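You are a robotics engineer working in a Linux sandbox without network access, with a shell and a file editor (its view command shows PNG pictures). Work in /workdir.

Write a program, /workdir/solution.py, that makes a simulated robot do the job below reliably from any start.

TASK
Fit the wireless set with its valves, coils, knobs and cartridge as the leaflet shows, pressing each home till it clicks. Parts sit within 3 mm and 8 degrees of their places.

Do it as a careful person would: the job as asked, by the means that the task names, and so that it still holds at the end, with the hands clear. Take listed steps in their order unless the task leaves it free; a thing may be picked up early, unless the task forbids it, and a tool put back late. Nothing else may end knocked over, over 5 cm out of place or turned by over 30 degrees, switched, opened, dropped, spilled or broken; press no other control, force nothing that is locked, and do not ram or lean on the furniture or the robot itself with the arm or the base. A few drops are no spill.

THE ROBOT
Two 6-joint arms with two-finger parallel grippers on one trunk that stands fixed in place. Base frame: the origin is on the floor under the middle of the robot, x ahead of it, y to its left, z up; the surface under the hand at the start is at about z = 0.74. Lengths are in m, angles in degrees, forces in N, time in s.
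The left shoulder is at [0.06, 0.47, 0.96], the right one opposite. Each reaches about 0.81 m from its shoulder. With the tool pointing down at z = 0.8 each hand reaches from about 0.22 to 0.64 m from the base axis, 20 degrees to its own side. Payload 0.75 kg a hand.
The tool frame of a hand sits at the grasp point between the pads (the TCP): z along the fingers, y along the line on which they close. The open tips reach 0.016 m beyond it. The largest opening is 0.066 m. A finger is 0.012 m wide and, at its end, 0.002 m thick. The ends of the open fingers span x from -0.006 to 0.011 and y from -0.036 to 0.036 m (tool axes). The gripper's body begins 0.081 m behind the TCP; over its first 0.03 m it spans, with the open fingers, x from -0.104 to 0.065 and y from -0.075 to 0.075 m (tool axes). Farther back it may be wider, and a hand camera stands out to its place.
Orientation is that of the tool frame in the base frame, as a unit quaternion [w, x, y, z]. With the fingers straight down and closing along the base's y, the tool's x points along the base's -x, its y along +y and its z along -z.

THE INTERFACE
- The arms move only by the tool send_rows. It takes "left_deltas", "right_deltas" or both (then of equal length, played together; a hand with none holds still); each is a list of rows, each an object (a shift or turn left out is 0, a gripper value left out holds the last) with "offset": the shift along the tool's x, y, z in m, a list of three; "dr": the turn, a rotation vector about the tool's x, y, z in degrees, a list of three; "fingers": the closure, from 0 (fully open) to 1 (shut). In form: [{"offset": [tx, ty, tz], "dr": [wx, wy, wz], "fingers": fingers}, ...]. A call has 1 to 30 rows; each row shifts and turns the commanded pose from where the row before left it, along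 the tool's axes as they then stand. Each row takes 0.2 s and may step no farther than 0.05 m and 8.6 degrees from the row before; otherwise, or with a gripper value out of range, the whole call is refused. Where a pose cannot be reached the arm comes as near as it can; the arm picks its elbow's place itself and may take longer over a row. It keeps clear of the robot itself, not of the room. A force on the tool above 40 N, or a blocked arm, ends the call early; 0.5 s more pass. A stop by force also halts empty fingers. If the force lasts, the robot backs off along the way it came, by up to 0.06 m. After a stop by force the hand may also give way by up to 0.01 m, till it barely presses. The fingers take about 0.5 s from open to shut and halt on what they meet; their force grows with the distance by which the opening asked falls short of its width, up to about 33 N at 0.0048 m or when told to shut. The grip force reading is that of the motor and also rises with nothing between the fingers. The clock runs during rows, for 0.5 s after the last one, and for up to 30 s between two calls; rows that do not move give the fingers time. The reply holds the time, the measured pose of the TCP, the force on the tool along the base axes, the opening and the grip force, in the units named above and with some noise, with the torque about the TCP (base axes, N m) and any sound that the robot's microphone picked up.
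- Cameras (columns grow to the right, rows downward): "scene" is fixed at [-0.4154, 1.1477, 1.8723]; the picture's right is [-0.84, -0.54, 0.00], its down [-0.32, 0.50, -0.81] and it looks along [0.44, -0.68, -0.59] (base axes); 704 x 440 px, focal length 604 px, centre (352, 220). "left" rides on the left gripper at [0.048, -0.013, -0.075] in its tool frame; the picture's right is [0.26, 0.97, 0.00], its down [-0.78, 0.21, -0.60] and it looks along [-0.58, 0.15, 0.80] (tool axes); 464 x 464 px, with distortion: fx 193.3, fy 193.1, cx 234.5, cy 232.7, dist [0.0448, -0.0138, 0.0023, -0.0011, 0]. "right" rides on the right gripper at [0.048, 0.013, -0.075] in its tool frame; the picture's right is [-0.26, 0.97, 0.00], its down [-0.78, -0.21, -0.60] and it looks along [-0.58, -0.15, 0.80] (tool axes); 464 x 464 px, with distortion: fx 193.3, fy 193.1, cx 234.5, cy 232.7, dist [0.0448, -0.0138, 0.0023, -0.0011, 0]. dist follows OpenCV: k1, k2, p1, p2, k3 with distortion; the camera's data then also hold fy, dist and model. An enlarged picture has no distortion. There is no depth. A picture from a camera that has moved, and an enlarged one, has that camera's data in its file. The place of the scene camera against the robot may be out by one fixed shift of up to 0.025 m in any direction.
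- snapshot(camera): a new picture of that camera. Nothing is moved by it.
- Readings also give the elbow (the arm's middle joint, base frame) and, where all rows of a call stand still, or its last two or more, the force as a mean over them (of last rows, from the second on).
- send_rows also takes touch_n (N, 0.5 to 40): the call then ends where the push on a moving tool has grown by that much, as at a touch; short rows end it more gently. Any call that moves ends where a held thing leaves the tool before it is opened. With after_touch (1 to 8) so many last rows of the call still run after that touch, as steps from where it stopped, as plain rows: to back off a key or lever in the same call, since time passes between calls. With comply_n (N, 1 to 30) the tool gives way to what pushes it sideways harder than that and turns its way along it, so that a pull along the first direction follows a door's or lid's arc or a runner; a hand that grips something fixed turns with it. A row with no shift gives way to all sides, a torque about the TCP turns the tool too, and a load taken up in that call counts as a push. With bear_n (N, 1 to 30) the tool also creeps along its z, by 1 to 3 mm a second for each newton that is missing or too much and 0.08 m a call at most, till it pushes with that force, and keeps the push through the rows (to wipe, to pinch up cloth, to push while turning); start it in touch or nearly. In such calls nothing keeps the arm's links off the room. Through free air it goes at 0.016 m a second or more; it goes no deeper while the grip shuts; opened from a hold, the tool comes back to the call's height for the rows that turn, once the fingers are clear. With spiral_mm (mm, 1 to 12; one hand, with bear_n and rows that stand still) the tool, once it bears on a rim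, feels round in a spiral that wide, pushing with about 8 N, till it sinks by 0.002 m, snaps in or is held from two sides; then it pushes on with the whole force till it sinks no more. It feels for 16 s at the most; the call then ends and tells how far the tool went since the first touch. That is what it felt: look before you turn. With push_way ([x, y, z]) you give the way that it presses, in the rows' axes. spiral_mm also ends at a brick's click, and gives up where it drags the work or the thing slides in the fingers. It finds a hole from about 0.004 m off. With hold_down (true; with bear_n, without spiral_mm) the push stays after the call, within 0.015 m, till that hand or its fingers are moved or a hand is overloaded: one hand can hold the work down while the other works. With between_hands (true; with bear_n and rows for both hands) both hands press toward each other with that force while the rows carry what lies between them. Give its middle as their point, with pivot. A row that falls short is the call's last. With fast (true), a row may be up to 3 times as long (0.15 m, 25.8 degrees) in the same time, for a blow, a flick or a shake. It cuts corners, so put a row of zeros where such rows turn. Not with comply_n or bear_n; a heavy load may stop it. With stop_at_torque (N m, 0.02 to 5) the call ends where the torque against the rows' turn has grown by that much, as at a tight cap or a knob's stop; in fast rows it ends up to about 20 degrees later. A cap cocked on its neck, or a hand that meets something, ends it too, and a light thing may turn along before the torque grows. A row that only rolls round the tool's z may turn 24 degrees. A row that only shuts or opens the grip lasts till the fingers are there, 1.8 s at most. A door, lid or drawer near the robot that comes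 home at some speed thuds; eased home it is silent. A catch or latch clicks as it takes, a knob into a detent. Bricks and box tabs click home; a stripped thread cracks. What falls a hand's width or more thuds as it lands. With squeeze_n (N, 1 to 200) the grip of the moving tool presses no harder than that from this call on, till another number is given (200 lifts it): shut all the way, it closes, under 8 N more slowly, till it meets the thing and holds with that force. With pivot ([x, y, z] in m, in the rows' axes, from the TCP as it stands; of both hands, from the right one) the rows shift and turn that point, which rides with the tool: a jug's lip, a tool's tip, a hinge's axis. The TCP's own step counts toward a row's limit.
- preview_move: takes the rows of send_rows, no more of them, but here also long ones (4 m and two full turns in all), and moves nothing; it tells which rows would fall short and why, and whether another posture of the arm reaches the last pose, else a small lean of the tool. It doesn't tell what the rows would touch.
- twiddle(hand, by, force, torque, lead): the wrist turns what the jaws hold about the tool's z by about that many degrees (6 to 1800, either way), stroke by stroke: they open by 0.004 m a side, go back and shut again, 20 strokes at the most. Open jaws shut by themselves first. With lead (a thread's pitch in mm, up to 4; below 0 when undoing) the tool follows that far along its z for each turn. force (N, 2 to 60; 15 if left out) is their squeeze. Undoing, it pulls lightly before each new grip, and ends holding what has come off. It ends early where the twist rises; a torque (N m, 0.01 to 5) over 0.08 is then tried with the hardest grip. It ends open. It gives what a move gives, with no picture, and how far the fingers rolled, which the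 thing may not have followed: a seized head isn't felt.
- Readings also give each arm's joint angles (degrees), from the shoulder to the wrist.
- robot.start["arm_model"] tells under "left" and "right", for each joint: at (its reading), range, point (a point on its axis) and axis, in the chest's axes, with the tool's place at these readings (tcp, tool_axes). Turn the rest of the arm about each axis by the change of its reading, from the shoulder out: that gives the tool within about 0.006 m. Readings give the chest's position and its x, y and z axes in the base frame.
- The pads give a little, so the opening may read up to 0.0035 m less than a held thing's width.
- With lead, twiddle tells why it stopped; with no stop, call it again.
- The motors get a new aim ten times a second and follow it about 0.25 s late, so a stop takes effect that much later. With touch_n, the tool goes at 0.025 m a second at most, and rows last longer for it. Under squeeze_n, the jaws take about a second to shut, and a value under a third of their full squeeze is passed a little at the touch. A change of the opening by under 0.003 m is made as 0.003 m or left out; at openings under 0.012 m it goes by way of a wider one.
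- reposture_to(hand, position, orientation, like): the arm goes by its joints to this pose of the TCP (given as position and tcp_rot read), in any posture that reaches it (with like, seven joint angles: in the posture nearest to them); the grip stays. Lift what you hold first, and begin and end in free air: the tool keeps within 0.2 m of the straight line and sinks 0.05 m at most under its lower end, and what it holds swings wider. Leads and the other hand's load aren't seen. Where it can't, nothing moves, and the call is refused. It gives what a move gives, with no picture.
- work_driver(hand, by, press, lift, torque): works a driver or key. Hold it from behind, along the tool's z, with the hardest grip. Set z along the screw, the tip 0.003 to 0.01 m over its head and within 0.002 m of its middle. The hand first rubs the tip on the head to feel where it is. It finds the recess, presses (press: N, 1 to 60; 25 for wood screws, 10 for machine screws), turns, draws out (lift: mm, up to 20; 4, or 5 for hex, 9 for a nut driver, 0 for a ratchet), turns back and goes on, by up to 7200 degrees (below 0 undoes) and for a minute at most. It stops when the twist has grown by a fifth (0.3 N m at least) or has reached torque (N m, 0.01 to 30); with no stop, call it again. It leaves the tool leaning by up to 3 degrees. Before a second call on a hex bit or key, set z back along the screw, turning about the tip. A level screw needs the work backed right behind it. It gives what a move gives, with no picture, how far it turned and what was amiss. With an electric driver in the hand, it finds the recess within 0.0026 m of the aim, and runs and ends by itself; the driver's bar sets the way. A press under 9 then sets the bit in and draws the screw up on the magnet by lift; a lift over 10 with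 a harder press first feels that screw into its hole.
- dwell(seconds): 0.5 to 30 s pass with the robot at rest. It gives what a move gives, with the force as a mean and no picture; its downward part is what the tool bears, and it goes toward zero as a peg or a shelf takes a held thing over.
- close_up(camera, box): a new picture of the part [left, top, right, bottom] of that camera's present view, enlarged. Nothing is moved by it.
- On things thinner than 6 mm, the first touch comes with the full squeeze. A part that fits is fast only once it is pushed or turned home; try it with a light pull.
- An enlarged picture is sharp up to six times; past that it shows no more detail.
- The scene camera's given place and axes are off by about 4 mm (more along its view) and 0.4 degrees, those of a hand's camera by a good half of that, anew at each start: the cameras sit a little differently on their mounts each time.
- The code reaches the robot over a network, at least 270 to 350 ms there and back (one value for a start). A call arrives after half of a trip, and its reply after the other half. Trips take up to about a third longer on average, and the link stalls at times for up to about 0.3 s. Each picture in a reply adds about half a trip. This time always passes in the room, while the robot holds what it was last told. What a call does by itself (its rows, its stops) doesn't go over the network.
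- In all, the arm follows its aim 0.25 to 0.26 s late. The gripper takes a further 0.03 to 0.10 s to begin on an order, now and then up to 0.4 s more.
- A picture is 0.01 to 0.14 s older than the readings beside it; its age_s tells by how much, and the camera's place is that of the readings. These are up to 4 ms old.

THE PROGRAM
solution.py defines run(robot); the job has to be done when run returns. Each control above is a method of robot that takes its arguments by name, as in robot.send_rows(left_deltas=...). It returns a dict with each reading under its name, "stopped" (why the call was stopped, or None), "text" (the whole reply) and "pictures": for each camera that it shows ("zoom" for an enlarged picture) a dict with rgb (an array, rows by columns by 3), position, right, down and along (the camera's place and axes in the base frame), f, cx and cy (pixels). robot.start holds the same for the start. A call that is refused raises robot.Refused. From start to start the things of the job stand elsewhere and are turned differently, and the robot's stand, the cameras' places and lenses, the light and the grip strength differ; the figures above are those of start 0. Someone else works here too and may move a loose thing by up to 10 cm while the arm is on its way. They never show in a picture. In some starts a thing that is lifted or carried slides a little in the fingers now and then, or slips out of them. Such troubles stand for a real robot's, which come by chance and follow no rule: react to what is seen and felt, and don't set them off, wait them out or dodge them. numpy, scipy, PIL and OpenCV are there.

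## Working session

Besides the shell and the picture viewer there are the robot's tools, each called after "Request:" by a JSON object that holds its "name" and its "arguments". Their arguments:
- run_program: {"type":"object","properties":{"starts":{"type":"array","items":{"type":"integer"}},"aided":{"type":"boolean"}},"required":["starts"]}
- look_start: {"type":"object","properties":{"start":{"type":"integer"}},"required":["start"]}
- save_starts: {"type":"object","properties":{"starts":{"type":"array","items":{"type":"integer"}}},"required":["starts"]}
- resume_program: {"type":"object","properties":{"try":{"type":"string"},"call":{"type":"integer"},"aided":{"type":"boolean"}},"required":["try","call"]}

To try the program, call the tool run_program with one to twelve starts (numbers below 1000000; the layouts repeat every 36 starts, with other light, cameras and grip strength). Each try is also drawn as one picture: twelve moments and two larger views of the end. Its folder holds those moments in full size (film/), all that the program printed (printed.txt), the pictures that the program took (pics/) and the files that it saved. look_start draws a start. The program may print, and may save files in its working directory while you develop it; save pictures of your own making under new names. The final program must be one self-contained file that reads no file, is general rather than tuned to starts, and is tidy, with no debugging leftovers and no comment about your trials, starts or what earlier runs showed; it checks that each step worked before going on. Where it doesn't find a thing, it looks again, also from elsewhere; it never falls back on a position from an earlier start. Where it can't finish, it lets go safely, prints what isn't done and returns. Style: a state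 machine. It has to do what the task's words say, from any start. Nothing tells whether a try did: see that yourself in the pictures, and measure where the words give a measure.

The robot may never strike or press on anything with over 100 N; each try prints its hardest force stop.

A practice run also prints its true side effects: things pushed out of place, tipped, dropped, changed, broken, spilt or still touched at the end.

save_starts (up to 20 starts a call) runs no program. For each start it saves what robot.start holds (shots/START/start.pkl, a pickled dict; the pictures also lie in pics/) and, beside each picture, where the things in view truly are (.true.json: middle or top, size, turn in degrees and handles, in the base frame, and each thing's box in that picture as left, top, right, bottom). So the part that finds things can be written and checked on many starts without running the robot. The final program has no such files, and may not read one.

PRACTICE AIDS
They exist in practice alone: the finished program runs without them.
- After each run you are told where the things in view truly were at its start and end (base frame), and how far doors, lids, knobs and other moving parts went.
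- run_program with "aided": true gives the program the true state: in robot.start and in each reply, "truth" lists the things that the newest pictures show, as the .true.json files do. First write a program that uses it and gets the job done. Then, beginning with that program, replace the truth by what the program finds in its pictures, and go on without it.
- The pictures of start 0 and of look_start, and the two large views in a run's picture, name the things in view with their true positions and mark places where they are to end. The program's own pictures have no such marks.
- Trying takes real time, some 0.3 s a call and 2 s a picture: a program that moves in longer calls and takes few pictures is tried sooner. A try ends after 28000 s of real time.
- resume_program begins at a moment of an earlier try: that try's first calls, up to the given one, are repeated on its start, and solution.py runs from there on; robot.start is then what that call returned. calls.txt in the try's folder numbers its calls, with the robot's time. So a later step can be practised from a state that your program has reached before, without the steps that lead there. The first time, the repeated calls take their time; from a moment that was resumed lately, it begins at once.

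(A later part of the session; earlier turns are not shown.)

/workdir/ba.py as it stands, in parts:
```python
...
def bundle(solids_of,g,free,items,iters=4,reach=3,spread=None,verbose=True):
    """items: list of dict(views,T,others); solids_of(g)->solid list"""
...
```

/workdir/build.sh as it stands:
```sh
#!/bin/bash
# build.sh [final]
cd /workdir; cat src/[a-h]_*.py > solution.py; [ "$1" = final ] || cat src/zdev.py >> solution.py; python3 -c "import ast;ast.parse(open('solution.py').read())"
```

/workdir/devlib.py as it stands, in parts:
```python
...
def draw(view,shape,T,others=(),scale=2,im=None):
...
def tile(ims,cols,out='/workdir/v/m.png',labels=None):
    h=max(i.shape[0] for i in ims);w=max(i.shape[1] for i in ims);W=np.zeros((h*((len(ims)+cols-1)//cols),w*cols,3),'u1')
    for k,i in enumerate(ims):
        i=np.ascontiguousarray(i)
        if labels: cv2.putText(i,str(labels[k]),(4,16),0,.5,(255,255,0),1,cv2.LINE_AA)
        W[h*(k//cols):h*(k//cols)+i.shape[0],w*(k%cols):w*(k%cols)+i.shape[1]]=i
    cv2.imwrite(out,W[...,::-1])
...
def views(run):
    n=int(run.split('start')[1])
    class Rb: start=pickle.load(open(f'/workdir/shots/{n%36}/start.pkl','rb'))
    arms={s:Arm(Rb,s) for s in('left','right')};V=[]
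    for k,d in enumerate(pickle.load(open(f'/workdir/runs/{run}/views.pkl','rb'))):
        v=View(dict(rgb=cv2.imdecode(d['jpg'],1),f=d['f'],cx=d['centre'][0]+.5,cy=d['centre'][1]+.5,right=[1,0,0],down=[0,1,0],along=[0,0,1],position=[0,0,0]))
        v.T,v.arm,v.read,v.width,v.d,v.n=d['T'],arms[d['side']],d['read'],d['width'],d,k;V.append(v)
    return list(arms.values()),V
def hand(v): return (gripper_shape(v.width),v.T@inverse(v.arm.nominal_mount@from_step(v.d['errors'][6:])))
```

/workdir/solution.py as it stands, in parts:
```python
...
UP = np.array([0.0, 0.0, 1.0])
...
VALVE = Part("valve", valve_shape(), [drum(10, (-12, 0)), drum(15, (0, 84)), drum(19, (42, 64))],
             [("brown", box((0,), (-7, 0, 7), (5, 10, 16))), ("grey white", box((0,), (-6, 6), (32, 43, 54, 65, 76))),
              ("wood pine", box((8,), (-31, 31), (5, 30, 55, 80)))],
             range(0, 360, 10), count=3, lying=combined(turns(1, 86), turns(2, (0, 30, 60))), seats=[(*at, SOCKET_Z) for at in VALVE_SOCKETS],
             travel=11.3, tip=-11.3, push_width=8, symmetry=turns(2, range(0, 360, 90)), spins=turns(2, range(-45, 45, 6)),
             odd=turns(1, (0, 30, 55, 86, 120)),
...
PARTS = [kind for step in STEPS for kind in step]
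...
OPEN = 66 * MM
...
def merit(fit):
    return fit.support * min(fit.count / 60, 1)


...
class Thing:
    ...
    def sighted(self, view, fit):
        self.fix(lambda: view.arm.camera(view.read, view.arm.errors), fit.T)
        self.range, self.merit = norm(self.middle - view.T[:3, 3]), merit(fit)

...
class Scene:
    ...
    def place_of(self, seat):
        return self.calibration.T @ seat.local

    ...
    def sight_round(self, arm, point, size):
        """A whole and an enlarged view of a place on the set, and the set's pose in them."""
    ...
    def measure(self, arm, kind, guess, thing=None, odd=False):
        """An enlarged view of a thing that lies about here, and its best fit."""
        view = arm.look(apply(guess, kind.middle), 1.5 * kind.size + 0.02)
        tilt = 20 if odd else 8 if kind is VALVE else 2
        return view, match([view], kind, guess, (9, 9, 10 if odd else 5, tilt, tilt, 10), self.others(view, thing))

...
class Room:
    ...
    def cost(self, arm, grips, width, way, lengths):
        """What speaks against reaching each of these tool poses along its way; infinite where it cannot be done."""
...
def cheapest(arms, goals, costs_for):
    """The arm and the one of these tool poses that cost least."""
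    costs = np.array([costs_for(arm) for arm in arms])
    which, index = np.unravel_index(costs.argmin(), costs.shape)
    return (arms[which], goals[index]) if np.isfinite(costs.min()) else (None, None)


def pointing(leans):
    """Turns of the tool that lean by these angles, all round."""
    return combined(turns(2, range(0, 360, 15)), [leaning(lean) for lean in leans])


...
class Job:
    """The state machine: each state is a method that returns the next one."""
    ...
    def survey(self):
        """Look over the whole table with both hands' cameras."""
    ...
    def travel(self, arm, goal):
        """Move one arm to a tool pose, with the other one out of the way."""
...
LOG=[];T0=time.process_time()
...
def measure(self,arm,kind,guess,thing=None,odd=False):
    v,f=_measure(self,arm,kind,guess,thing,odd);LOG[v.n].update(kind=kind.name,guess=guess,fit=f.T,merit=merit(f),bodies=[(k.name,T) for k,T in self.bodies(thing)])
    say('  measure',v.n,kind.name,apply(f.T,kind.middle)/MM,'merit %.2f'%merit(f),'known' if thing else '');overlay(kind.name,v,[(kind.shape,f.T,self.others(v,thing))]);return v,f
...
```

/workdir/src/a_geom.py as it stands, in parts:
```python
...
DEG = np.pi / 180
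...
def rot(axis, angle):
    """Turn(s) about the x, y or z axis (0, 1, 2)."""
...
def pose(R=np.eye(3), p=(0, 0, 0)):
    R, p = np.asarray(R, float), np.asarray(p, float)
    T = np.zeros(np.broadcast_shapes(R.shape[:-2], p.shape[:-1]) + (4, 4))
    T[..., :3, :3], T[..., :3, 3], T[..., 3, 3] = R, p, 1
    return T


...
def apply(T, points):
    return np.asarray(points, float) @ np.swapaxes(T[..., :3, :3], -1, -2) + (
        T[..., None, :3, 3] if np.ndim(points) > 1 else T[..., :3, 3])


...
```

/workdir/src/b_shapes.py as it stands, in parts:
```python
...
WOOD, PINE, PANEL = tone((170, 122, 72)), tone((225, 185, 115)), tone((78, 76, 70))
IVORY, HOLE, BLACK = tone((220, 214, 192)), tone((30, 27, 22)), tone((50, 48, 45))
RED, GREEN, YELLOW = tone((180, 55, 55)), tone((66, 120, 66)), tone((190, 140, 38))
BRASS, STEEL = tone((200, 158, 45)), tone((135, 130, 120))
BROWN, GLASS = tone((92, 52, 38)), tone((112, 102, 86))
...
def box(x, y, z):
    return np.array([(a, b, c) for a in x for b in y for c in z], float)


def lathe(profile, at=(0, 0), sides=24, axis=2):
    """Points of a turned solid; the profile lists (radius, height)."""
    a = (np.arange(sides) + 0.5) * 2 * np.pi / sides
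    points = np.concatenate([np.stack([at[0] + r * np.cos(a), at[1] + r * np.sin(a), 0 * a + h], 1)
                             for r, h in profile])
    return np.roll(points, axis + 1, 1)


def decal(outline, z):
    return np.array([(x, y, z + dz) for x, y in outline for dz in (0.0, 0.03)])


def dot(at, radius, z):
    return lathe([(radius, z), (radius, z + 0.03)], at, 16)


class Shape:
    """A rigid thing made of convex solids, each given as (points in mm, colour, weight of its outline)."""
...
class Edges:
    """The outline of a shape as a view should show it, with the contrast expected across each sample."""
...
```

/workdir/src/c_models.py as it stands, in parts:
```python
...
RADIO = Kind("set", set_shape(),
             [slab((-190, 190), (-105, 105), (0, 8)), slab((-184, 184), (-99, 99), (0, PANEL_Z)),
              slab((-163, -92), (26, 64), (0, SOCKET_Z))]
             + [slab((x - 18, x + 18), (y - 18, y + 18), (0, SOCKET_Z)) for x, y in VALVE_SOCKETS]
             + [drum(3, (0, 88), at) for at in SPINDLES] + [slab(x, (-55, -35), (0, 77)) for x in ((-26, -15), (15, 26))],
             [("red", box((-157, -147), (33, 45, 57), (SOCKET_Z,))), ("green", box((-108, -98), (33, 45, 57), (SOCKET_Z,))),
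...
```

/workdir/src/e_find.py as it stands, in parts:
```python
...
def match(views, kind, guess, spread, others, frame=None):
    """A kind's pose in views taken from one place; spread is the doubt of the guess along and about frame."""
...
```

View /workdir/v/m.png

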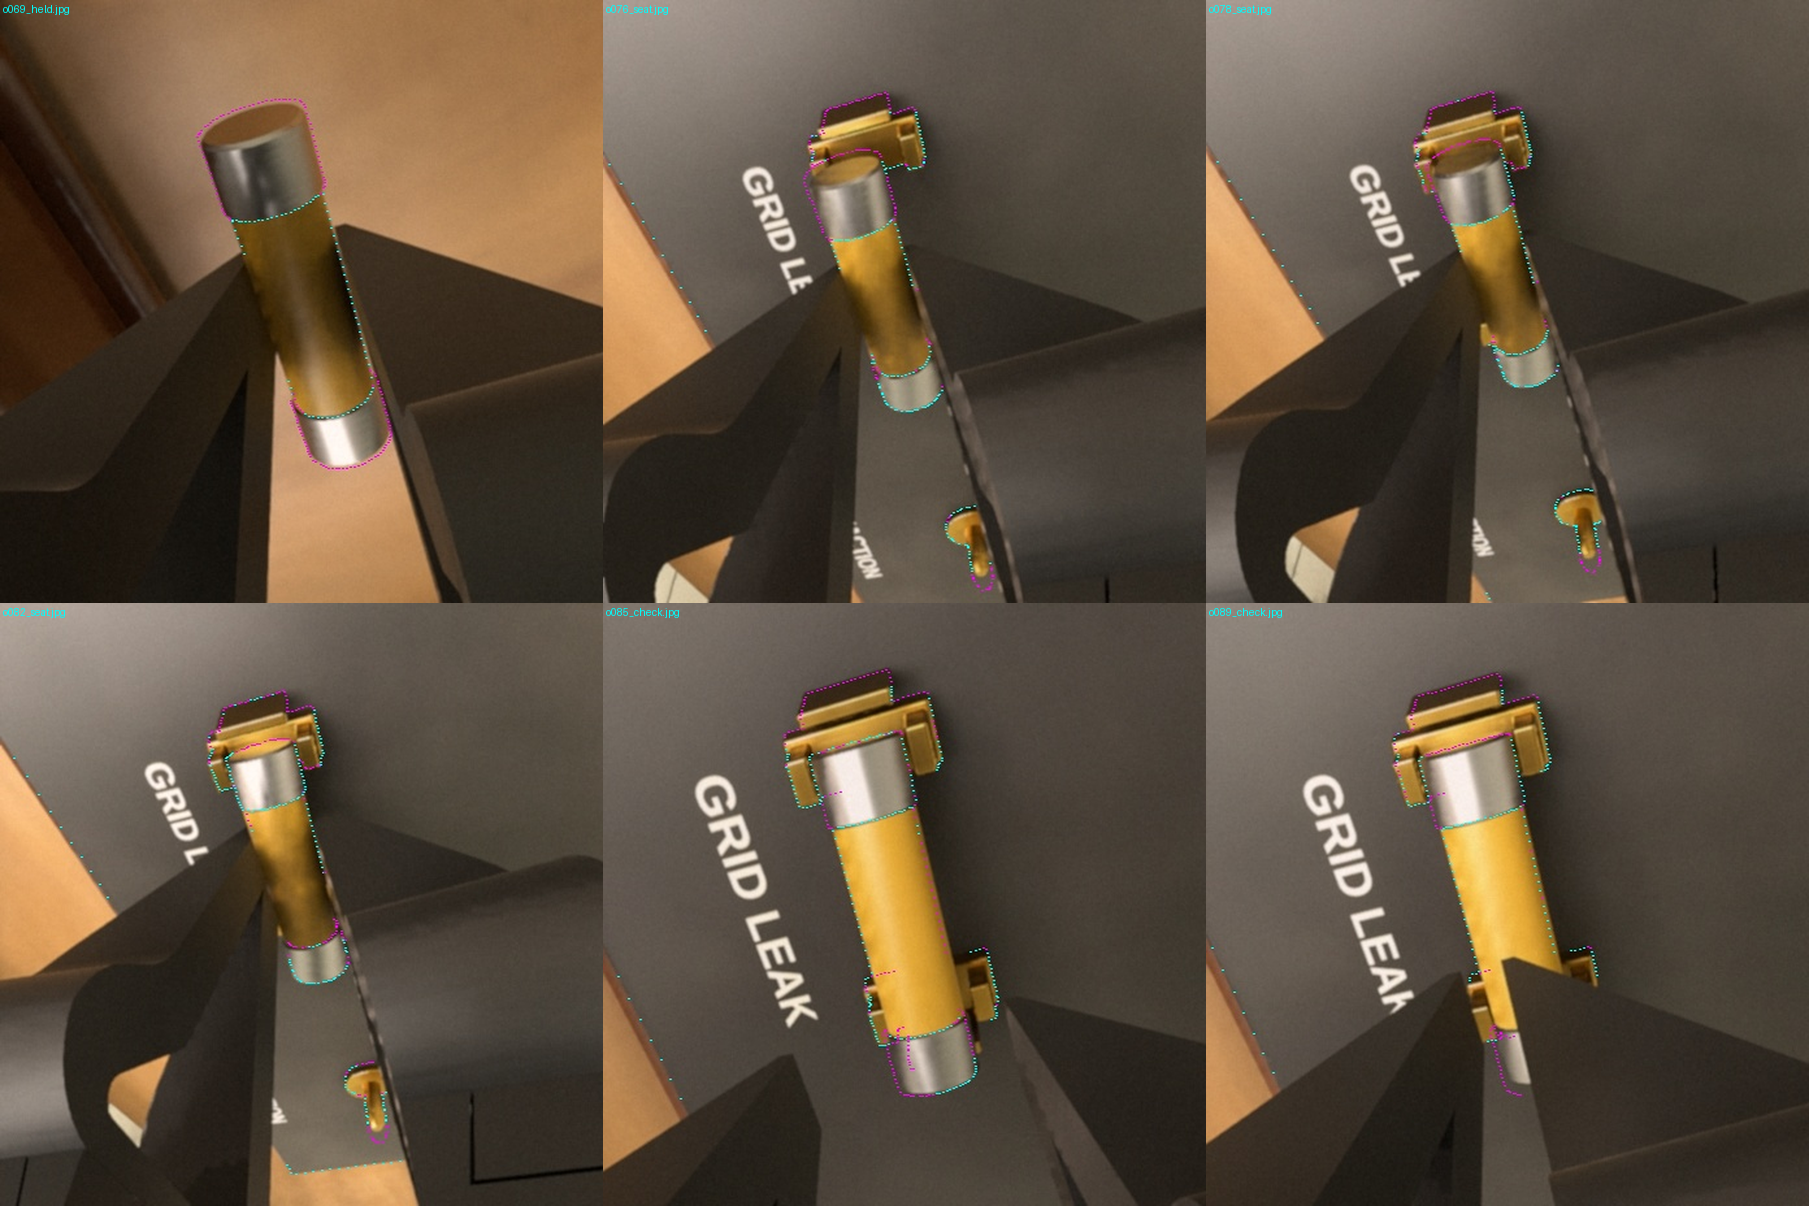

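```bash
cd /workdir && cat > setcal3.py <<'EOF'
from ba import *
G=dict(zp=66,hx=177.7,hy=92.7,cz=78,vz=78,cw=11,cl=19,vw=18,cy=45,vy=50,rx=-152,gx=-103,v0=-20,v1=55,v2=130,cp=9,vp=7,hr=2.1,tx=105,ty0=-6.6,ty1=-14.5,tw=4.5,
 sy=-45,sr=9,sh=68.2,pr=3,st=86,s2=83,b0=14.6,b1=22.7,by=9.8,bz=69.6,e0=24.6,e1=26.4,ey=5.6,ez=76.8,p0=15.8,p1=21.4,q0=6.45,q1=9.35,pz=76.1,ky=-45,kx=0)
def solids(g):
    g=type('G',(),g);S=[(box((-184,184),(-99,99),(8,g.zp-2)),BROWN,0),(box((-190,190),(-105,105),(0,8)),BROWN,0),(box((-g.hx,g.hx),(-g.hy,g.hy),(g.zp-.1,g.zp)),PANEL,.3)]
    for x,c in((g.rx,RED),(g.gx,GREEN)):
        S.append((box((x-g.cw,x+g.cw),(g.cy-g.cl,g.cy+g.cl),(g.zp,g.cz)),c,1))
        S+=[(dot((x,g.cy+d),g.hr,g.cz),HOLE,1) for d in(-g.cp,g.cp)]
    for x in(g.v0,g.v1,g.v2):
        S.append((box((x-g.vw,x+g.vw),(g.vy-g.vw,g.vy+g.vw),(g.zp,g.vz)),IVORY,1))
        S+=[(dot((x+a,g.vy+b),g.hr,g.vz),HOLE,1) for a in(-g.vp,g.vp) for b in(-g.vp,g.vp)]
    for x in(-g.tx,g.tx):
        S.append((decal([(x-g.tw,g.ty0),(x+g.tw,g.ty0),(x,g.ty1)],g.zp),IVORY,1))
        S.append((lathe([(g.sr,g.zp),(g.sr,g.sh)],(x,g.sy)),BRASS,.5))
        S.append((lathe([(g.pr,g.sh),(g.pr,g.st-3),(g.pr*.55,g.st)],(x,g.sy),12),BRASS,.5))
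    clip=[box((g.b0,g.b1),(-g.by,g.by),(g.zp,g.bz)),box((g.e0,g.e1),(-g.ey,g.ey),(g.zp,g.ez)),box((g.p0,g.p1),(g.q0,g.q1),(g.bz,g.pz)),box((g.p0,g.p1),(-g.q1,-g.q0),(g.bz,g.pz))]
    return S+[(p*(s,1,1)+(g.kx,g.ky,0),BRASS,.5) for p in clip for s in(-1,1)]
if __name__=='__main__':
  items=[]
  for run,ns,T0 in (('024_start0',[(n,n+1) for n in list(range(70,200,6))],None),('025_start0',[(71,72),(75,76),(84,85)],None)):
    arms,V=views(run)
    for a,b in ns:
        if V[a].f>200: a,b=a+1,b+1
        if not(V[a].f<200<V[b].f) or 'kind' in V[b].d or np.abs(V[a].read-V[b].read).max()>1e-4: continue
        guess=pose(rot(2,-94*DEG),(.4245,-.040,.74));vs=[V[a],V[b]];O=[hand(V[a])]
        seen=Edges(vs[0],RADIO.shape,guess,O).points;fr=guess@pose(p=seen.mean(0))
        f=match(vs,RADIO,guess,9*np.array([1,1,.7,.2,.2,.25]),O,fr)
        if f.support>.55: items.append(dict(views=vs,T=f.T,others=O))
  print(len(items))
  free=[k for k in G if k not in('zp','v0','v2','vy','s2')]
  g=bundle(solids,G,free,items,iters=5,reach=3)
  tile([draw(v,Shape(solids(g)),d['T'],d['others'],scale=1) for d in items[::4][:6] for v in d['views']],4)
EOF
time python3 setcal3.py
```

```text
9
0 sup 0.678 
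1 sup 0.696 
2 sup 0.708 
3 sup 0.713 {'hx': 176.7, 'hy': 92.82, 'cz': 77.62, 'vz': 77.65, 'cw': 11.77, 'cl': 18.67, 'vw': 18.02, 'cy': 44.69, 'rx': -152.0, 'gx': -103.99, 'v1': 55.13, 'cp': 8.99, 'vp': 7.02, 'hr': 2.22, 'tx': 105.7, 'ty0': -7.16, 'ty1': -15.11, 'tw': 4.94, 'sy': -44.89, 'sr': 8.95, 'sh': 68.21, 'pr': 2.8, 'st': 85.05, 'b0': 14.73, 'b1': 22.35, 'by': 10.08, 'bz': 69.67, 'e0': 25.03, 'e1': 26.24, 'ey': 5.93, 'ez': 77.49, 'p0': 15.76, 'p1': 21.37, 'q0': 6.75, 'q1': 9.53, 'pz': 76.1, 'ky': -44.99, 'kx': 0.19}
4 sup 0.705 {'hx': 176.58, 'hy': 92.83, 'cz': 77.55, 'vz': 77.64, 'cw': 11.79, 'cl': 18.69, 'vw': 18.02, 'cy': 44.71, 'rx': -152.0, 'gx': -104.02, 'v1': 55.12, 'cp': 8.99, 'vp': 7.02, 'hr': 2.22, 'tx': 105.7, 'ty0': -7.15, 'ty1': -15.07, 'tw': 4.94, 'sy': -44.87, 'sr': 8.94, 'sh': 68.2, 'pr': 2.8, 'st': 84.89, 'b0': 14.73, 'b1': 22.37, 'by': 10.12, 'bz': 69.62, 'e0': 25.05, 'e1': 26.19, 'ey': 5.98, 'ez': 77.55, 'p0': 15.78, 'p1': 21.38, 'q0': 6.74, 'q1': 9.54, 'pz': 76.11, 'ky': -45.01, 'kx': 0.23}
sd {'hx': 0.53, 'hy': 0.12, 'cz': 0.46, 'vz': 0.04, 'cw': 0.47, 'cl': 2.24, 'vw': 0.02, 'cy': 2.24, 'rx': 3.16, 'gx': 0.52, 'v1': 0.08, 'cp': 3.16, 'vp': 0.02, 'hr': 0.02, 'tx': 0.28, 'ty0': 0.23, 'ty1': 1.23, 'tw': 0.35, 'sy': 0.16, 'sr': 0.09, 'sh': 0.25, 'pr': 0.18, 'st': 0.67, 'b0': 0.12, 'b1': 0.15, 'by': 0.07, 'bz': 0.75, 'e0': 0.43, 'e1': 0.18, 'ey': 0.1, 'ez': 0.49, 'p0': 0.1, 'p1': 0.16, 'q0': 0.16, 'q1': 0.06, 'pz': 0.42, 'ky': 0.12, 'kx': 0.17}
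real	0m9.090s
user	0m15.245s
sys	0m0.560s
```

View /workdir/v/m.png

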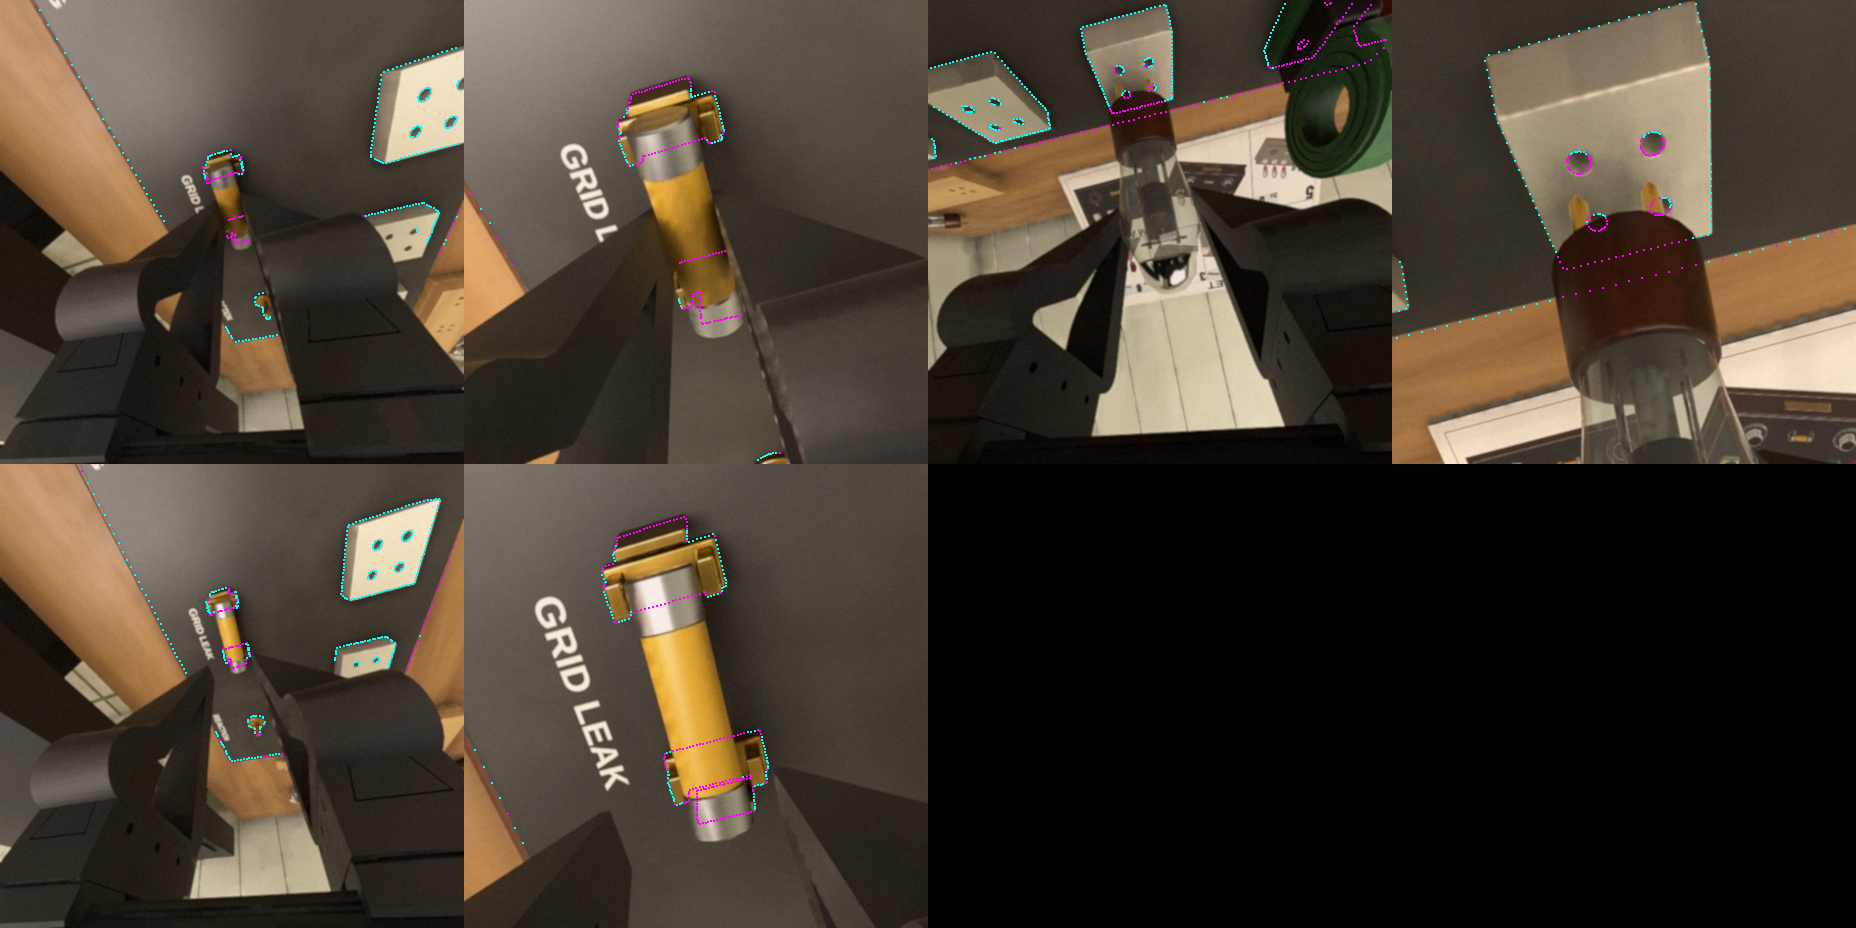

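```bash
cd /workdir && cat > src/e13.py <<'EOF'

def _run(robot):
    job=Job(robot);job.survey();sc=job.scene;rng=np.random.default_rng(1);R=pointing((0,20,40,55))
    def visit(point,d):
        room=sc.room();goals=pose(R,point-d*R[:,:,2]);noise=rng.uniform(0,3,len(R))
        arm,goal=cheapest(job.arms,goals,lambda a:room.cost(a,goals,OPEN,UP,(-.02,0,.02))+noise+(a is not job.arm)*.1)
        if arm: job.travel(arm,goal)
        return arm
    for seat in sc.seats*3:
        p=sc.place_of(seat)[:3,3]
        if visit(p,rng.uniform(.06,.09)):
            try: vs,T=sc.sight_round(job.arm,p,.09)
            except Trouble: continue
            LOG[vs[0].n].update(tour='set',fit=T)
    for t in [t for t in sc.things if t.kind in PARTS]:
        for k in range(6 if t.kind is not VALVE else 4):
            if visit(t.middle,rng.uniform(.055,.075)):
                v,f=sc.measure(job.arm,t.kind,t.T,t);LOG[v.n].update(tour=t.kind.name,id=sc.things.index(t))
                if merit(f)>.5: t.sighted(v,f)
EOF
./build.sh; cat src/e13.py >> solution.py
```

```text
(no output)
```

Request:
{"name": "run_program", "arguments": {"starts": [0,4]}}

```text
start 0: the program ran to its end; ended at 608 s after 261 calls; force stops 0; side effects: none; picture: runs/026_start0/film.png
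truly, at the start (base frame, m): wireless set middle [0.414, -0.041, 0.782], turned -94.0 degrees; radio valve middle [0.676, -0.481, 0.758], turned -41.0 degrees; radio valve middle [0.403, -0.458, 0.758], turned -50.0 degrees; radio valve middle [0.462, -0.536, 0.758], turned -84.0 degrees; red coil middle [0.325, 0.384, 0.749], turned 5.0 degrees; green coil middle [0.579, 0.129, 0.749], turned -155.0 degrees; tuning knob middle [0.373, 0.22, 0.751], turned 179.0 degrees; tuning knob middle [0.242, 0.245, 0.751], turned -23.0 degrees; yellow cartridge middle [0.34, -0.265, 0.746], turned -13.0 degrees; coil block middle [0.495, 0.264, 0.752], turned -90.0 degrees; cartridge rest middle [0.38, -0.346, 0.746], turned -90.0 degrees
truly, at the end (base frame, m): wireless set middle [0.414, -0.041, 0.782], turned -94.0 degrees; radio valve middle [0.676, -0.481, 0.758], turned -41.0 degrees; radio valve middle [0.403, -0.458, 0.758], turned -50.0 degrees; radio valve middle [0.462, -0.536, 0.758], turned -84.0 degrees; red coil middle [0.325, 0.384, 0.749], turned 5.0 degrees; green coil middle [0.579, 0.129, 0.749], turned -155.0 degrees; tuning knob middle [0.373, 0.22, 0.751], turned 179.0 degrees; tuning knob middle [0.242, 0.245, 0.751], turned -23.0 degrees; valve block middle [0.594, -0.378, 0.752], turned -94.0 degrees; cartridge rest middle [0.38, -0.346, 0.746], turned -90.0 degrees

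start 4: the program ran to its end; ended at 442 s after 217 calls; force stops 0; side effects: none; picture: runs/026_start4/film.png
truly, at the start (base frame, m): wireless set middle [0.359, -0.089, 0.782], turned 91.0 degrees; radio valve middle [0.453, -0.584, 0.758], turned 135.0 degrees; radio valve middle [0.366, -0.486, 0.758], turned -134.0 degrees; radio valve middle [0.574, -0.228, 0.758], turned 113.0 degrees; red coil middle [0.503, 0.339, 0.749], turned 33.0 degrees; green coil middle [0.541, -0.066, 0.749], turned -119.0 degrees; tuning knob middle [0.603, 0.194, 0.751], turned 136.0 degrees; tuning knob middle [0.547, 0.063, 0.751], turned 94.0 degrees; yellow cartridge middle [0.347, -0.336, 0.746], turned 19.0 degrees; coil block middle [0.495, 0.214, 0.752], turned -90.0 degrees; cartridge rest middle [0.38, -0.396, 0.746], turned -90.0 degrees; valve block middle [0.49, -0.431, 0.752], turned -90.0 degrees; leaflet middle [0.751, -0.071, 0.873], turned -90.0 degrees
truly, at the end (base frame, m): wireless set middle [0.359, -0.089, 0.782], turned 91.0 degrees; radio valve middle [0.453, -0.584, 0.758], turned 135.0 degrees; radio valve middle [0.366, -0.486, 0.758], turned -134.0 degrees; radio valve middle [0.574, -0.228, 0.758], turned 113.0 degrees; red coil middle [0.503, 0.339, 0.749], turned 33.0 degrees; green coil middle [0.541, -0.066, 0.749], turned -119.0 degrees; tuning knob middle [0.603, 0.194, 0.751], turned 136.0 degrees; tuning knob middle [0.547, 0.063, 0.751], turned 94.0 degrees; yellow cartridge middle [0.347, -0.336, 0.746], turned 19.0 degrees; valve block middle [0.49, -0.431, 0.752], turned -90.0 degrees; cartridge rest middle [0.38, -0.396, 0.746], turned -90.0 degrees
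Traceback (most recent call last):
  File "solution.py", line 1717, in run
    try: _run(robot)
         ~~~~^^^^^^^
  File "solution.py", line 1736, in _run
    if visit(t.middle,rng.uniform(.055,.075)):
       ~~~~~^^^^^^^^^^^^^^^^^^^^^^^^^^^^^^^^^
  File "solution.py", line 1726, in visit
    if arm: job.travel(arm,goal)
            ~~~~~~~~~~^^^^^^^^^^
  File "solution.py", line 1593, in travel
    arm.glide(self.scene.room(without=self.held).route(arm, arm.joints_for(goal), arm.width, load))
    ~~~~~~~~~^^^^^^^^^^^^^^^^^^^^^^^^^^^^^^^^^^^^^^^^^^^^^^^^^^^^^^^^^^^^^^^^^^^^^^^^^^^^^^^^^^^^^^
  File "solution.py", line 748, in glide
    self.play(np.vstack([aims, aims[-1]]))
    ~~~~~~~~~^^^^^^^^^^^^^^^^^^^^^^^^^^^^^
  File "solution.py", line 730, in play
    self.send([{"offset": step[:3].tolist(), "dr": (step[3:] / DEG).tolist()}
    ~~~~~~~~~^^^^^^^^^^^^^^^^^^^^^^^^^^^^^^^^^^^^^^^^^^^^^^^^^^^^^^^^^^^^^^^^
  File "solution.py", line 722, in send
    raise Trouble(f"the {self.side} arm was stopped: {reply['stopped'] or 'out of reach'}")
<run_path>.Trouble: the right arm was stopped: stopped in row 10 (right hand): the arm was blocked; the commanded pose is now the measured one
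```

```bash
cd /workdir && cat > setcal4.py <<'EOF'
from setcal3 import *
items=[]
for run in('026_start0','026_start4'):
    arms,V=views(run)
    items+=[dict(views=[v,V[v.n+1]],T=v.d['fit'],others=[hand(v)]) for v in V if v.d.get('tour')=='set']
print(len(items))
free=[k for k in G if k not in('zp','v0','v2','vy','s2')]
g=bundle(solids,G,free,items,iters=4,reach=3)
tile([draw(d['views'][1],Shape(solids(g)),d['T'],d['others'],scale=1) for d in items[::3][:12]],4)
EOF
time python3 setcal4.py
```

```text
48
0 sup 0.784 
1 sup 0.814 
2 sup 0.818 {'hx': 177.76, 'hy': 92.62, 'cz': 77.76, 'vz': 77.69, 'cw': 10.92, 'cl': 18.95, 'vw': 17.94, 'cy': 45.01, 'rx': -152.05, 'gx': -103.03, 'v1': 54.98, 'cp': 8.99, 'vp': 7.0, 'hr': 2.31, 'tx': 105.03, 'ty0': -6.9, 'ty1': -14.29, 'tw': 4.22, 'sy': -45.01, 'sr': 8.85, 'sh': 68.51, 'pr': 2.93, 'st': 84.54, 'b0': 14.58, 'b1': 22.56, 'by': 9.79, 'bz': 69.58, 'e0': 24.51, 'e1': 26.42, 'ey': 5.71, 'ez': 76.63, 'p0': 15.7, 'p1': 21.38, 'q0': 6.53, 'q1': 9.3, 'pz': 76.09, 'ky': -44.98, 'kx': 0.05}
3 sup 0.821 {'hx': 177.79, 'hy': 92.64, 'cz': 77.73, 'vz': 77.68, 'cw': 10.92, 'cl': 18.95, 'vw': 17.94, 'cy': 45.0, 'rx': -152.07, 'gx': -103.04, 'v1': 54.98, 'cp': 8.99, 'vp': 7.0, 'hr': 2.31, 'tx': 105.04, 'ty0': -6.9, 'ty1': -14.29, 'tw': 4.21, 'sy': -45.02, 'sr': 8.83, 'sh': 68.55, 'pr': 2.93, 'st': 84.15, 'b0': 14.58, 'b1': 22.55, 'by': 9.79, 'bz': 69.59, 'e0': 24.51, 'e1': 26.44, 'ey': 5.72, 'ez': 76.58, 'p0': 15.7, 'p1': 21.39, 'q0': 6.54, 'q1': 9.3, 'pz': 76.09, 'ky': -44.98, 'kx': 0.06}
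sd {'hx': 0.04, 'hy': 0.03, 'cz': 0.02, 'vz': 0.01, 'cw': 0.01, 'cl': 0.01, 'vw': 0.01, 'cy': 0.02, 'rx': 0.04, 'gx': 0.03, 'v1': 0.02, 'cp': 0.02, 'vp': 0.01, 'hr': 0.01, 'tx': 0.03, 'ty0': 0.02, 'ty1': 0.05, 'tw': 0.03, 'sy': 0.03, 'sr': 0.02, 'sh': 0.05, 'pr': 0.02, 'st': 0.12, 'b0': 0.02, 'b1': 0.02, 'by': 0.03, 'bz': 0.09, 'e0': 0.03, 'e1': 0.03, 'ey': 0.03, 'ez': 0.08, 'p0': 0.05, 'p1': 0.05, 'q0': 0.05, 'q1': 0.03, 'pz': 0.08, 'ky': 0.03, 'kx': 0.03}
real	0m12.140s
user	0m22.059s
sys	0m0.472s
```

View /workdir/v/m.png

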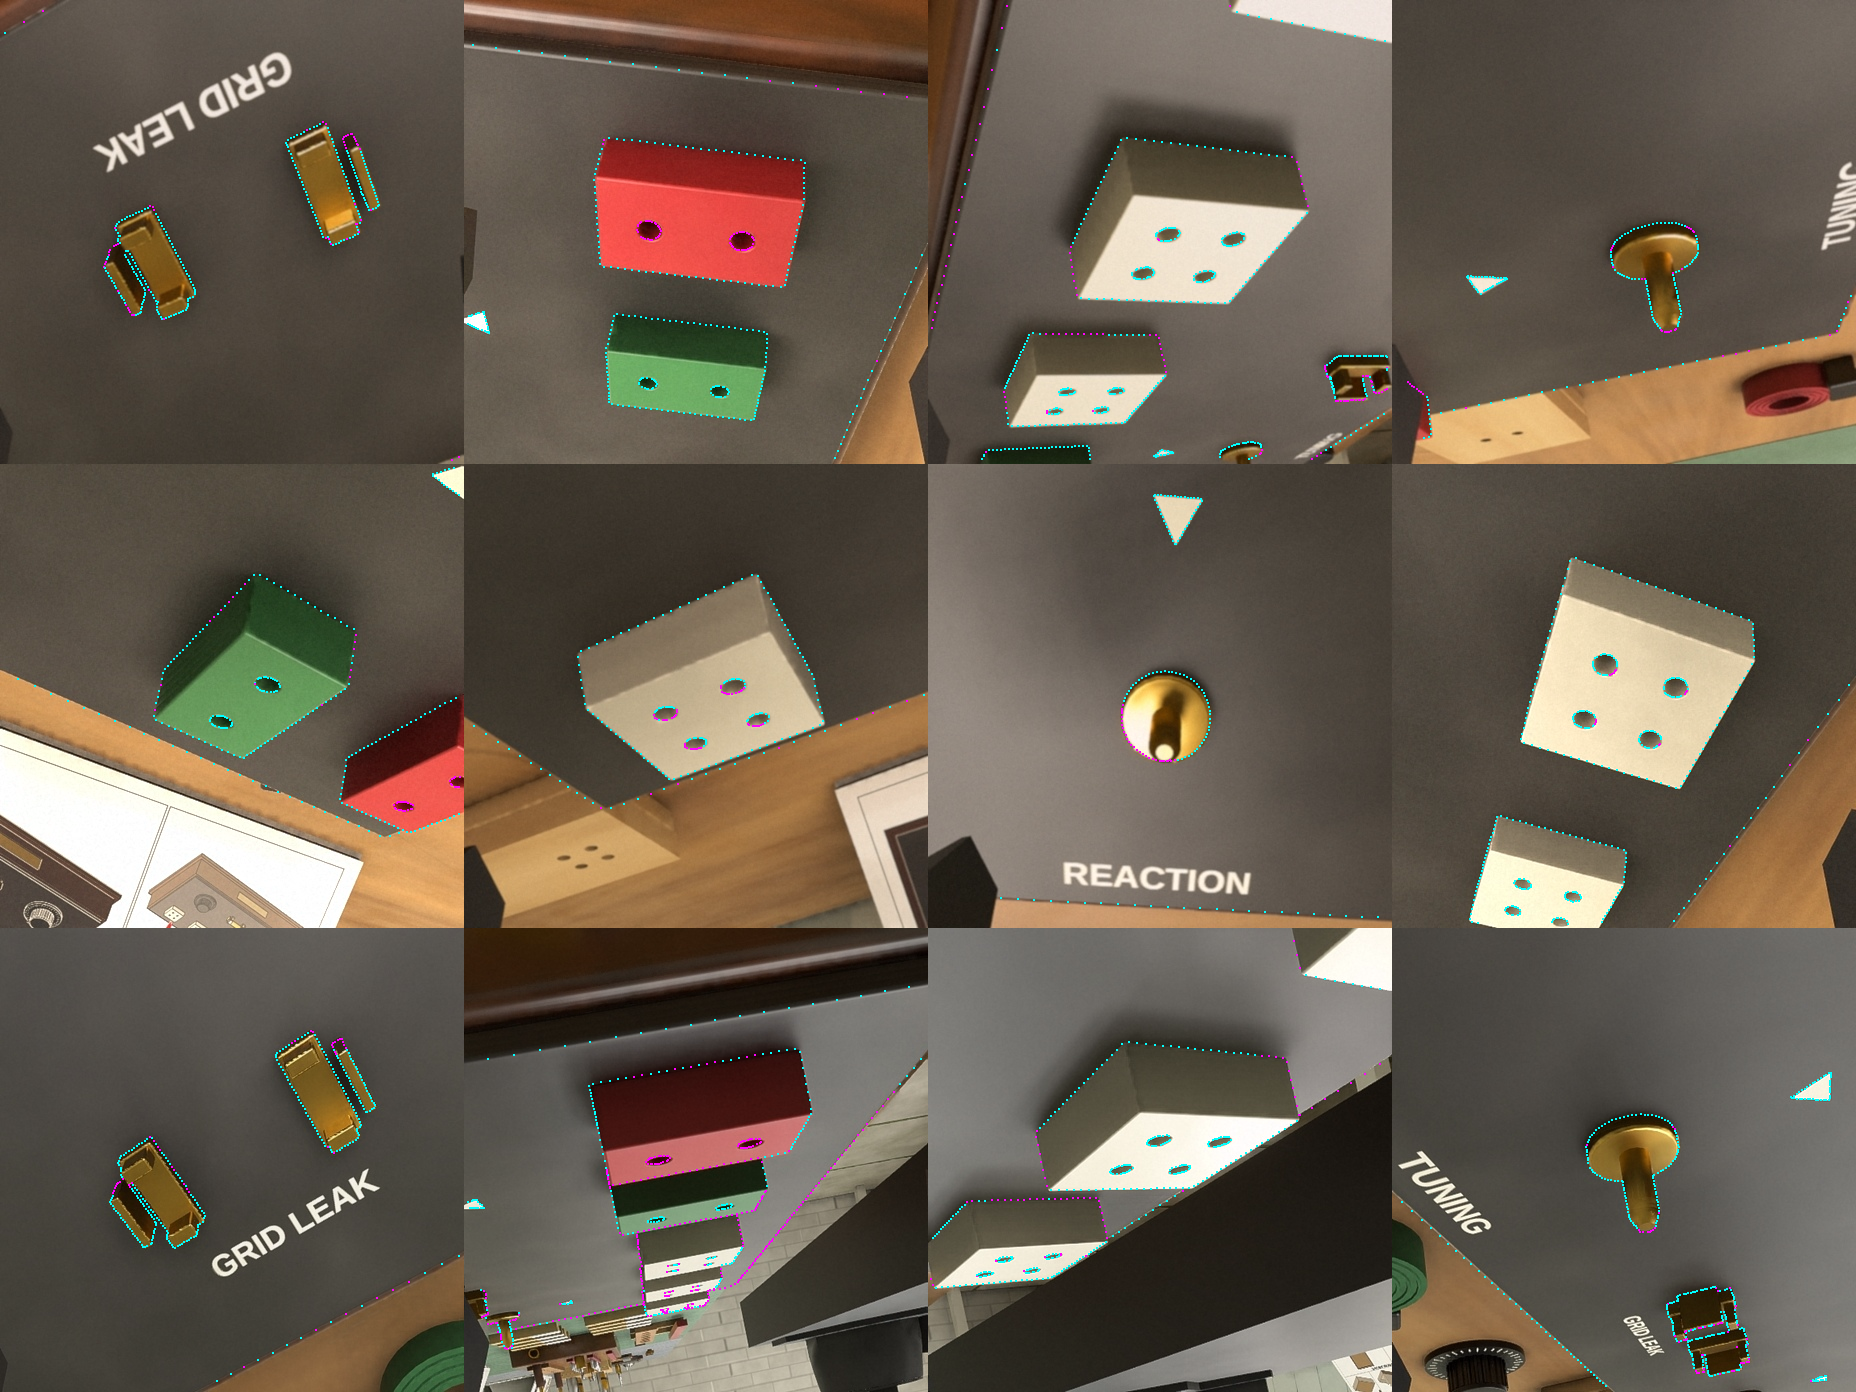

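```bash
cd /workdir && cat > partcal2.py <<'EOF'
from ba import *
def valve(g):
    g=type('G',(),g)
    S=[(lathe([(g.br,0),(g.br,g.bh)],sides=32),BROWN,1)]
    S+=[(lathe([(.5,-g.pl),(g.pr,3-g.pl),(g.pr,0)],(a*g.pp,b*g.pp),10),BRASS,1) for a in(-1,1) for b in(-1,1)]
    S.append((lathe([(g.n0,g.bh),(g.r1-.5,48),(g.r1,55),(g.r1-4.5,g.z2)]),GLASS,.3))
    S.append((lathe([(g.r2,g.z2),(g.r2-3,81),(5,g.z4)]),STEEL,.1))
    return S
def coil(g):
    g=type('G',(),g)
    ring=np.stack(np.split(lathe([(r,x) for r in (g.ri,g.rr) for x in (-g.rw,g.rw)],(0,g.rz),24,0),4),1)
    S=[(box((-g.px,g.px),(-g.py,g.py),(0,g.ph)),BLACK,1)]+[(np.vstack([ring[k-1],ring[k]]),COL,1) for k in range(24)]
    return S+[(lathe([(.5,-g.pl),(g.pr,3-g.pl),(g.pr,0)],(0,b*g.pp),10),BRASS,1) for b in(-1,1)]
def knob(g):
    g=type('G',(),g)
    S=[(lathe([(g.sr,0),(g.sr,g.sh)],sides=36),BLACK,1),(lathe([(g.gr,g.sh),(g.gr,g.gh)]),BLACK,1)]
    return S+[(decal([(r,w) for r in(g.t0 if k%3 else g.t2,g.t1) for w in(-g.tw,g.tw)],g.sh)@rot(2,k*10*DEG).T,IVORY,.4) for k in range(36)]
def cart(g):
    g=type('G',(),g)
    return [(lathe([(g.r,-g.c0),(g.r,g.c0)],axis=0),YELLOW,1)]+[(lathe([(g.cr,s*g.c0),(g.cr,s*g.c1)],axis=0),STEEL,.6) for s in(-1,1)]
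VV=views('026_start0')[1]+views('026_start4')[1];ims=[]
def do(name,fn,G,free):
    items=[dict(views=[v],T=v.d['fit'],others=[hand(v)]) for v in VV if v.d.get('tour')==name and v.d['merit']>.4];print(name,len(items))
    g=bundle(fn,G,free.split(),items,iters=6,reach=4);ims.extend(draw(d['views'][0],Shape(fn(g)),d['T'],d['others'],scale=1) for d in items[::max(1,len(items)//4)][:4])
    k=[k for k in PARTS if k.name==name][0];print('z',np.array([apply(d['T'],k.middle)[2]-.74 for d in items]).round(4)*1000)
do('cartridge',cart,dict(r=5.4,cr=5.8,c0=14.4,c1=23),'r cr c0')
do('knob',knob,dict(sr=28,sh=4,gr=15.3,gh=23,t0=22.6,t1=26.5,t2=21,tw=.5),'sh gr gh t0 t1 t2 tw')
do('valve',valve,dict(br=15,bh=21,pp=7,pr=1.7,pl=12,n0=12.5,r1=19,r2=14.5,z2=71.5,z4=87.5),'bh pp pr pl r1 r2 z4')
GC=dict(rr=26.8,ri=13.1,rw=8,rz=41.5,px=7.8,py=16.5,ph=17.2,pp=9,pr=1.7,pl=12.5)
COL=GREEN;do('green coil',coil,GC,'rr ri rw rz px py ph pr pl')
COL=RED;do('red coil',coil,GC,'rr ri rw rz px py ph pr pl')
tile([cv2.resize(i,(380,380),interpolation=cv2.INTER_AREA) for i in ims],4)
EOF
time python3 partcal2.py
```

```text
cartridge 12
0 sup 0.665 
1 sup 0.669 
2 sup 0.671 
3 sup 0.677 
4 sup 0.686 {'r': 5.41, 'cr': 5.88, 'c0': 14.57}
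5 sup 0.695 {'r': 5.42, 'cr': 5.92, 'c0': 14.61}
sd {'r': 0.01, 'cr': 0.04, 'c0': 0.02}
z [4.7 3.  2.  8.4 3.5 3.6 5.4 5.3 4.  3.7 4.  5.2]
knob 24
0 sup 0.797 
1 sup 0.803 
2 sup 0.799 
3 sup 0.800 
4 sup 0.800 {'sh': 4.26, 'gr': 15.32, 'gh': 22.87, 't0': 22.46, 't1': 26.64, 't2': 21.46, 'tw': 0.44}
5 sup 0.800 {'sh': 4.26, 'gr': 15.32, 'gh': 22.87, 't0': 22.46, 't1': 26.64, 't2': 21.46, 'tw': 0.44}
sd {'sh': 0.03, 'gr': 0.02, 'gh': 0.04, 't0': 0.02, 't1': 0.02, 't2': 0.03, 'tw': 0.01}
z [11.3 11.2 11.1 10.9 11.1 11.5 11.5 11.1 11.5 11.6 11.9 12.1 11.2 10.9 10.7  9.6 10.6 11.9 10.3 15.6 13.9 15.5 12.   9.9]
valve 22
0 sup 0.695 
1 sup 0.703 
2 sup 0.708 
3 sup 0.707 
4 sup 0.710 {'bh': 21.45, 'pp': 7.0, 'pr': 1.91, 'pl': 11.87, 'r1': 19.32, 'r2': 14.48, 'z4': 87.74}
5 sup 0.712 {'bh': 21.46, 'pp': 7.0, 'pr': 1.92, 'pl': 11.89, 'r1': 19.33, 'r2': 14.46, 'z4': 87.75}
sd {'bh': 0.04, 'pp': 0.01, 'pr': 0.01, 'pl': 0.06, 'r1': 0.06, 'r2': 0.16, 'z4': 0.24}
z [19.3 18.5 18.  17.4 15.2 18.  21.1 22.  19.5 16.3 18.  19.2 18.7 18.3 18.1 18.  18.9 20.9 19.2 19.1 17.9 19.7]
green coil 12
0 sup 0.678 
1 sup 0.684 
2 sup 0.696 
3 sup 0.698 
4 sup 0.699 {'rr': 26.92, 'ri': 12.89, 'rw': 7.86, 'rz': 40.98, 'px': 8.32, 'py': 16.46, 'ph': 16.58, 'pr': 1.65, 'pl': 12.26}
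5 sup 0.703 {'rr': 26.94, 'ri': 12.89, 'rw': 7.86, 'rz': 40.99, 'px': 8.33, 'py': 16.47, 'ph': 16.58, 'pr': 1.65, 'pl': 12.29}
sd {'rr': 0.12, 'ri': 0.06, 'rw': 0.04, 'rz': 0.18, 'px': 0.05, 'py': 0.08, 'ph': 0.1, 'pr': 0.02, 'pl': 0.14}
z [10.9 11.2 10.5 11.2 11.2 11.   8.2  8.6  8.2  8.3  8.   8.6]
red coil 6
0 sup 0.743 
1 sup 0.768 
2 sup 0.778 
3 sup 0.790 
4 sup 0.793 {'rr': 27.15, 'ri': 12.78, 'rw': 7.86, 'rz': 41.65, 'px': 8.17, 'py': 16.38, 'ph': 16.85, 'pr': 1.82, 'pl': 12.16}
5 sup 0.793 {'rr': 27.15, 'ri': 12.76, 'rw': 7.84, 'rz': 41.64, 'px': 8.18, 'py': 16.37, 'ph': 16.83, 'pr': 1.82, 'pl': 12.17}
sd {'rr': 0.06, 'ri': 0.05, 'rw': 0.05, 'rz': 0.1, 'px': 0.1, 'py': 0.05, 'ph': 0.08, 'pr': 0.02, 'pl': 0.11}
z [9.2 9.  9.3 9.2 9.1 8.9]
real	0m13.767s
user	0m22.861s
sys	0m0.483s
```

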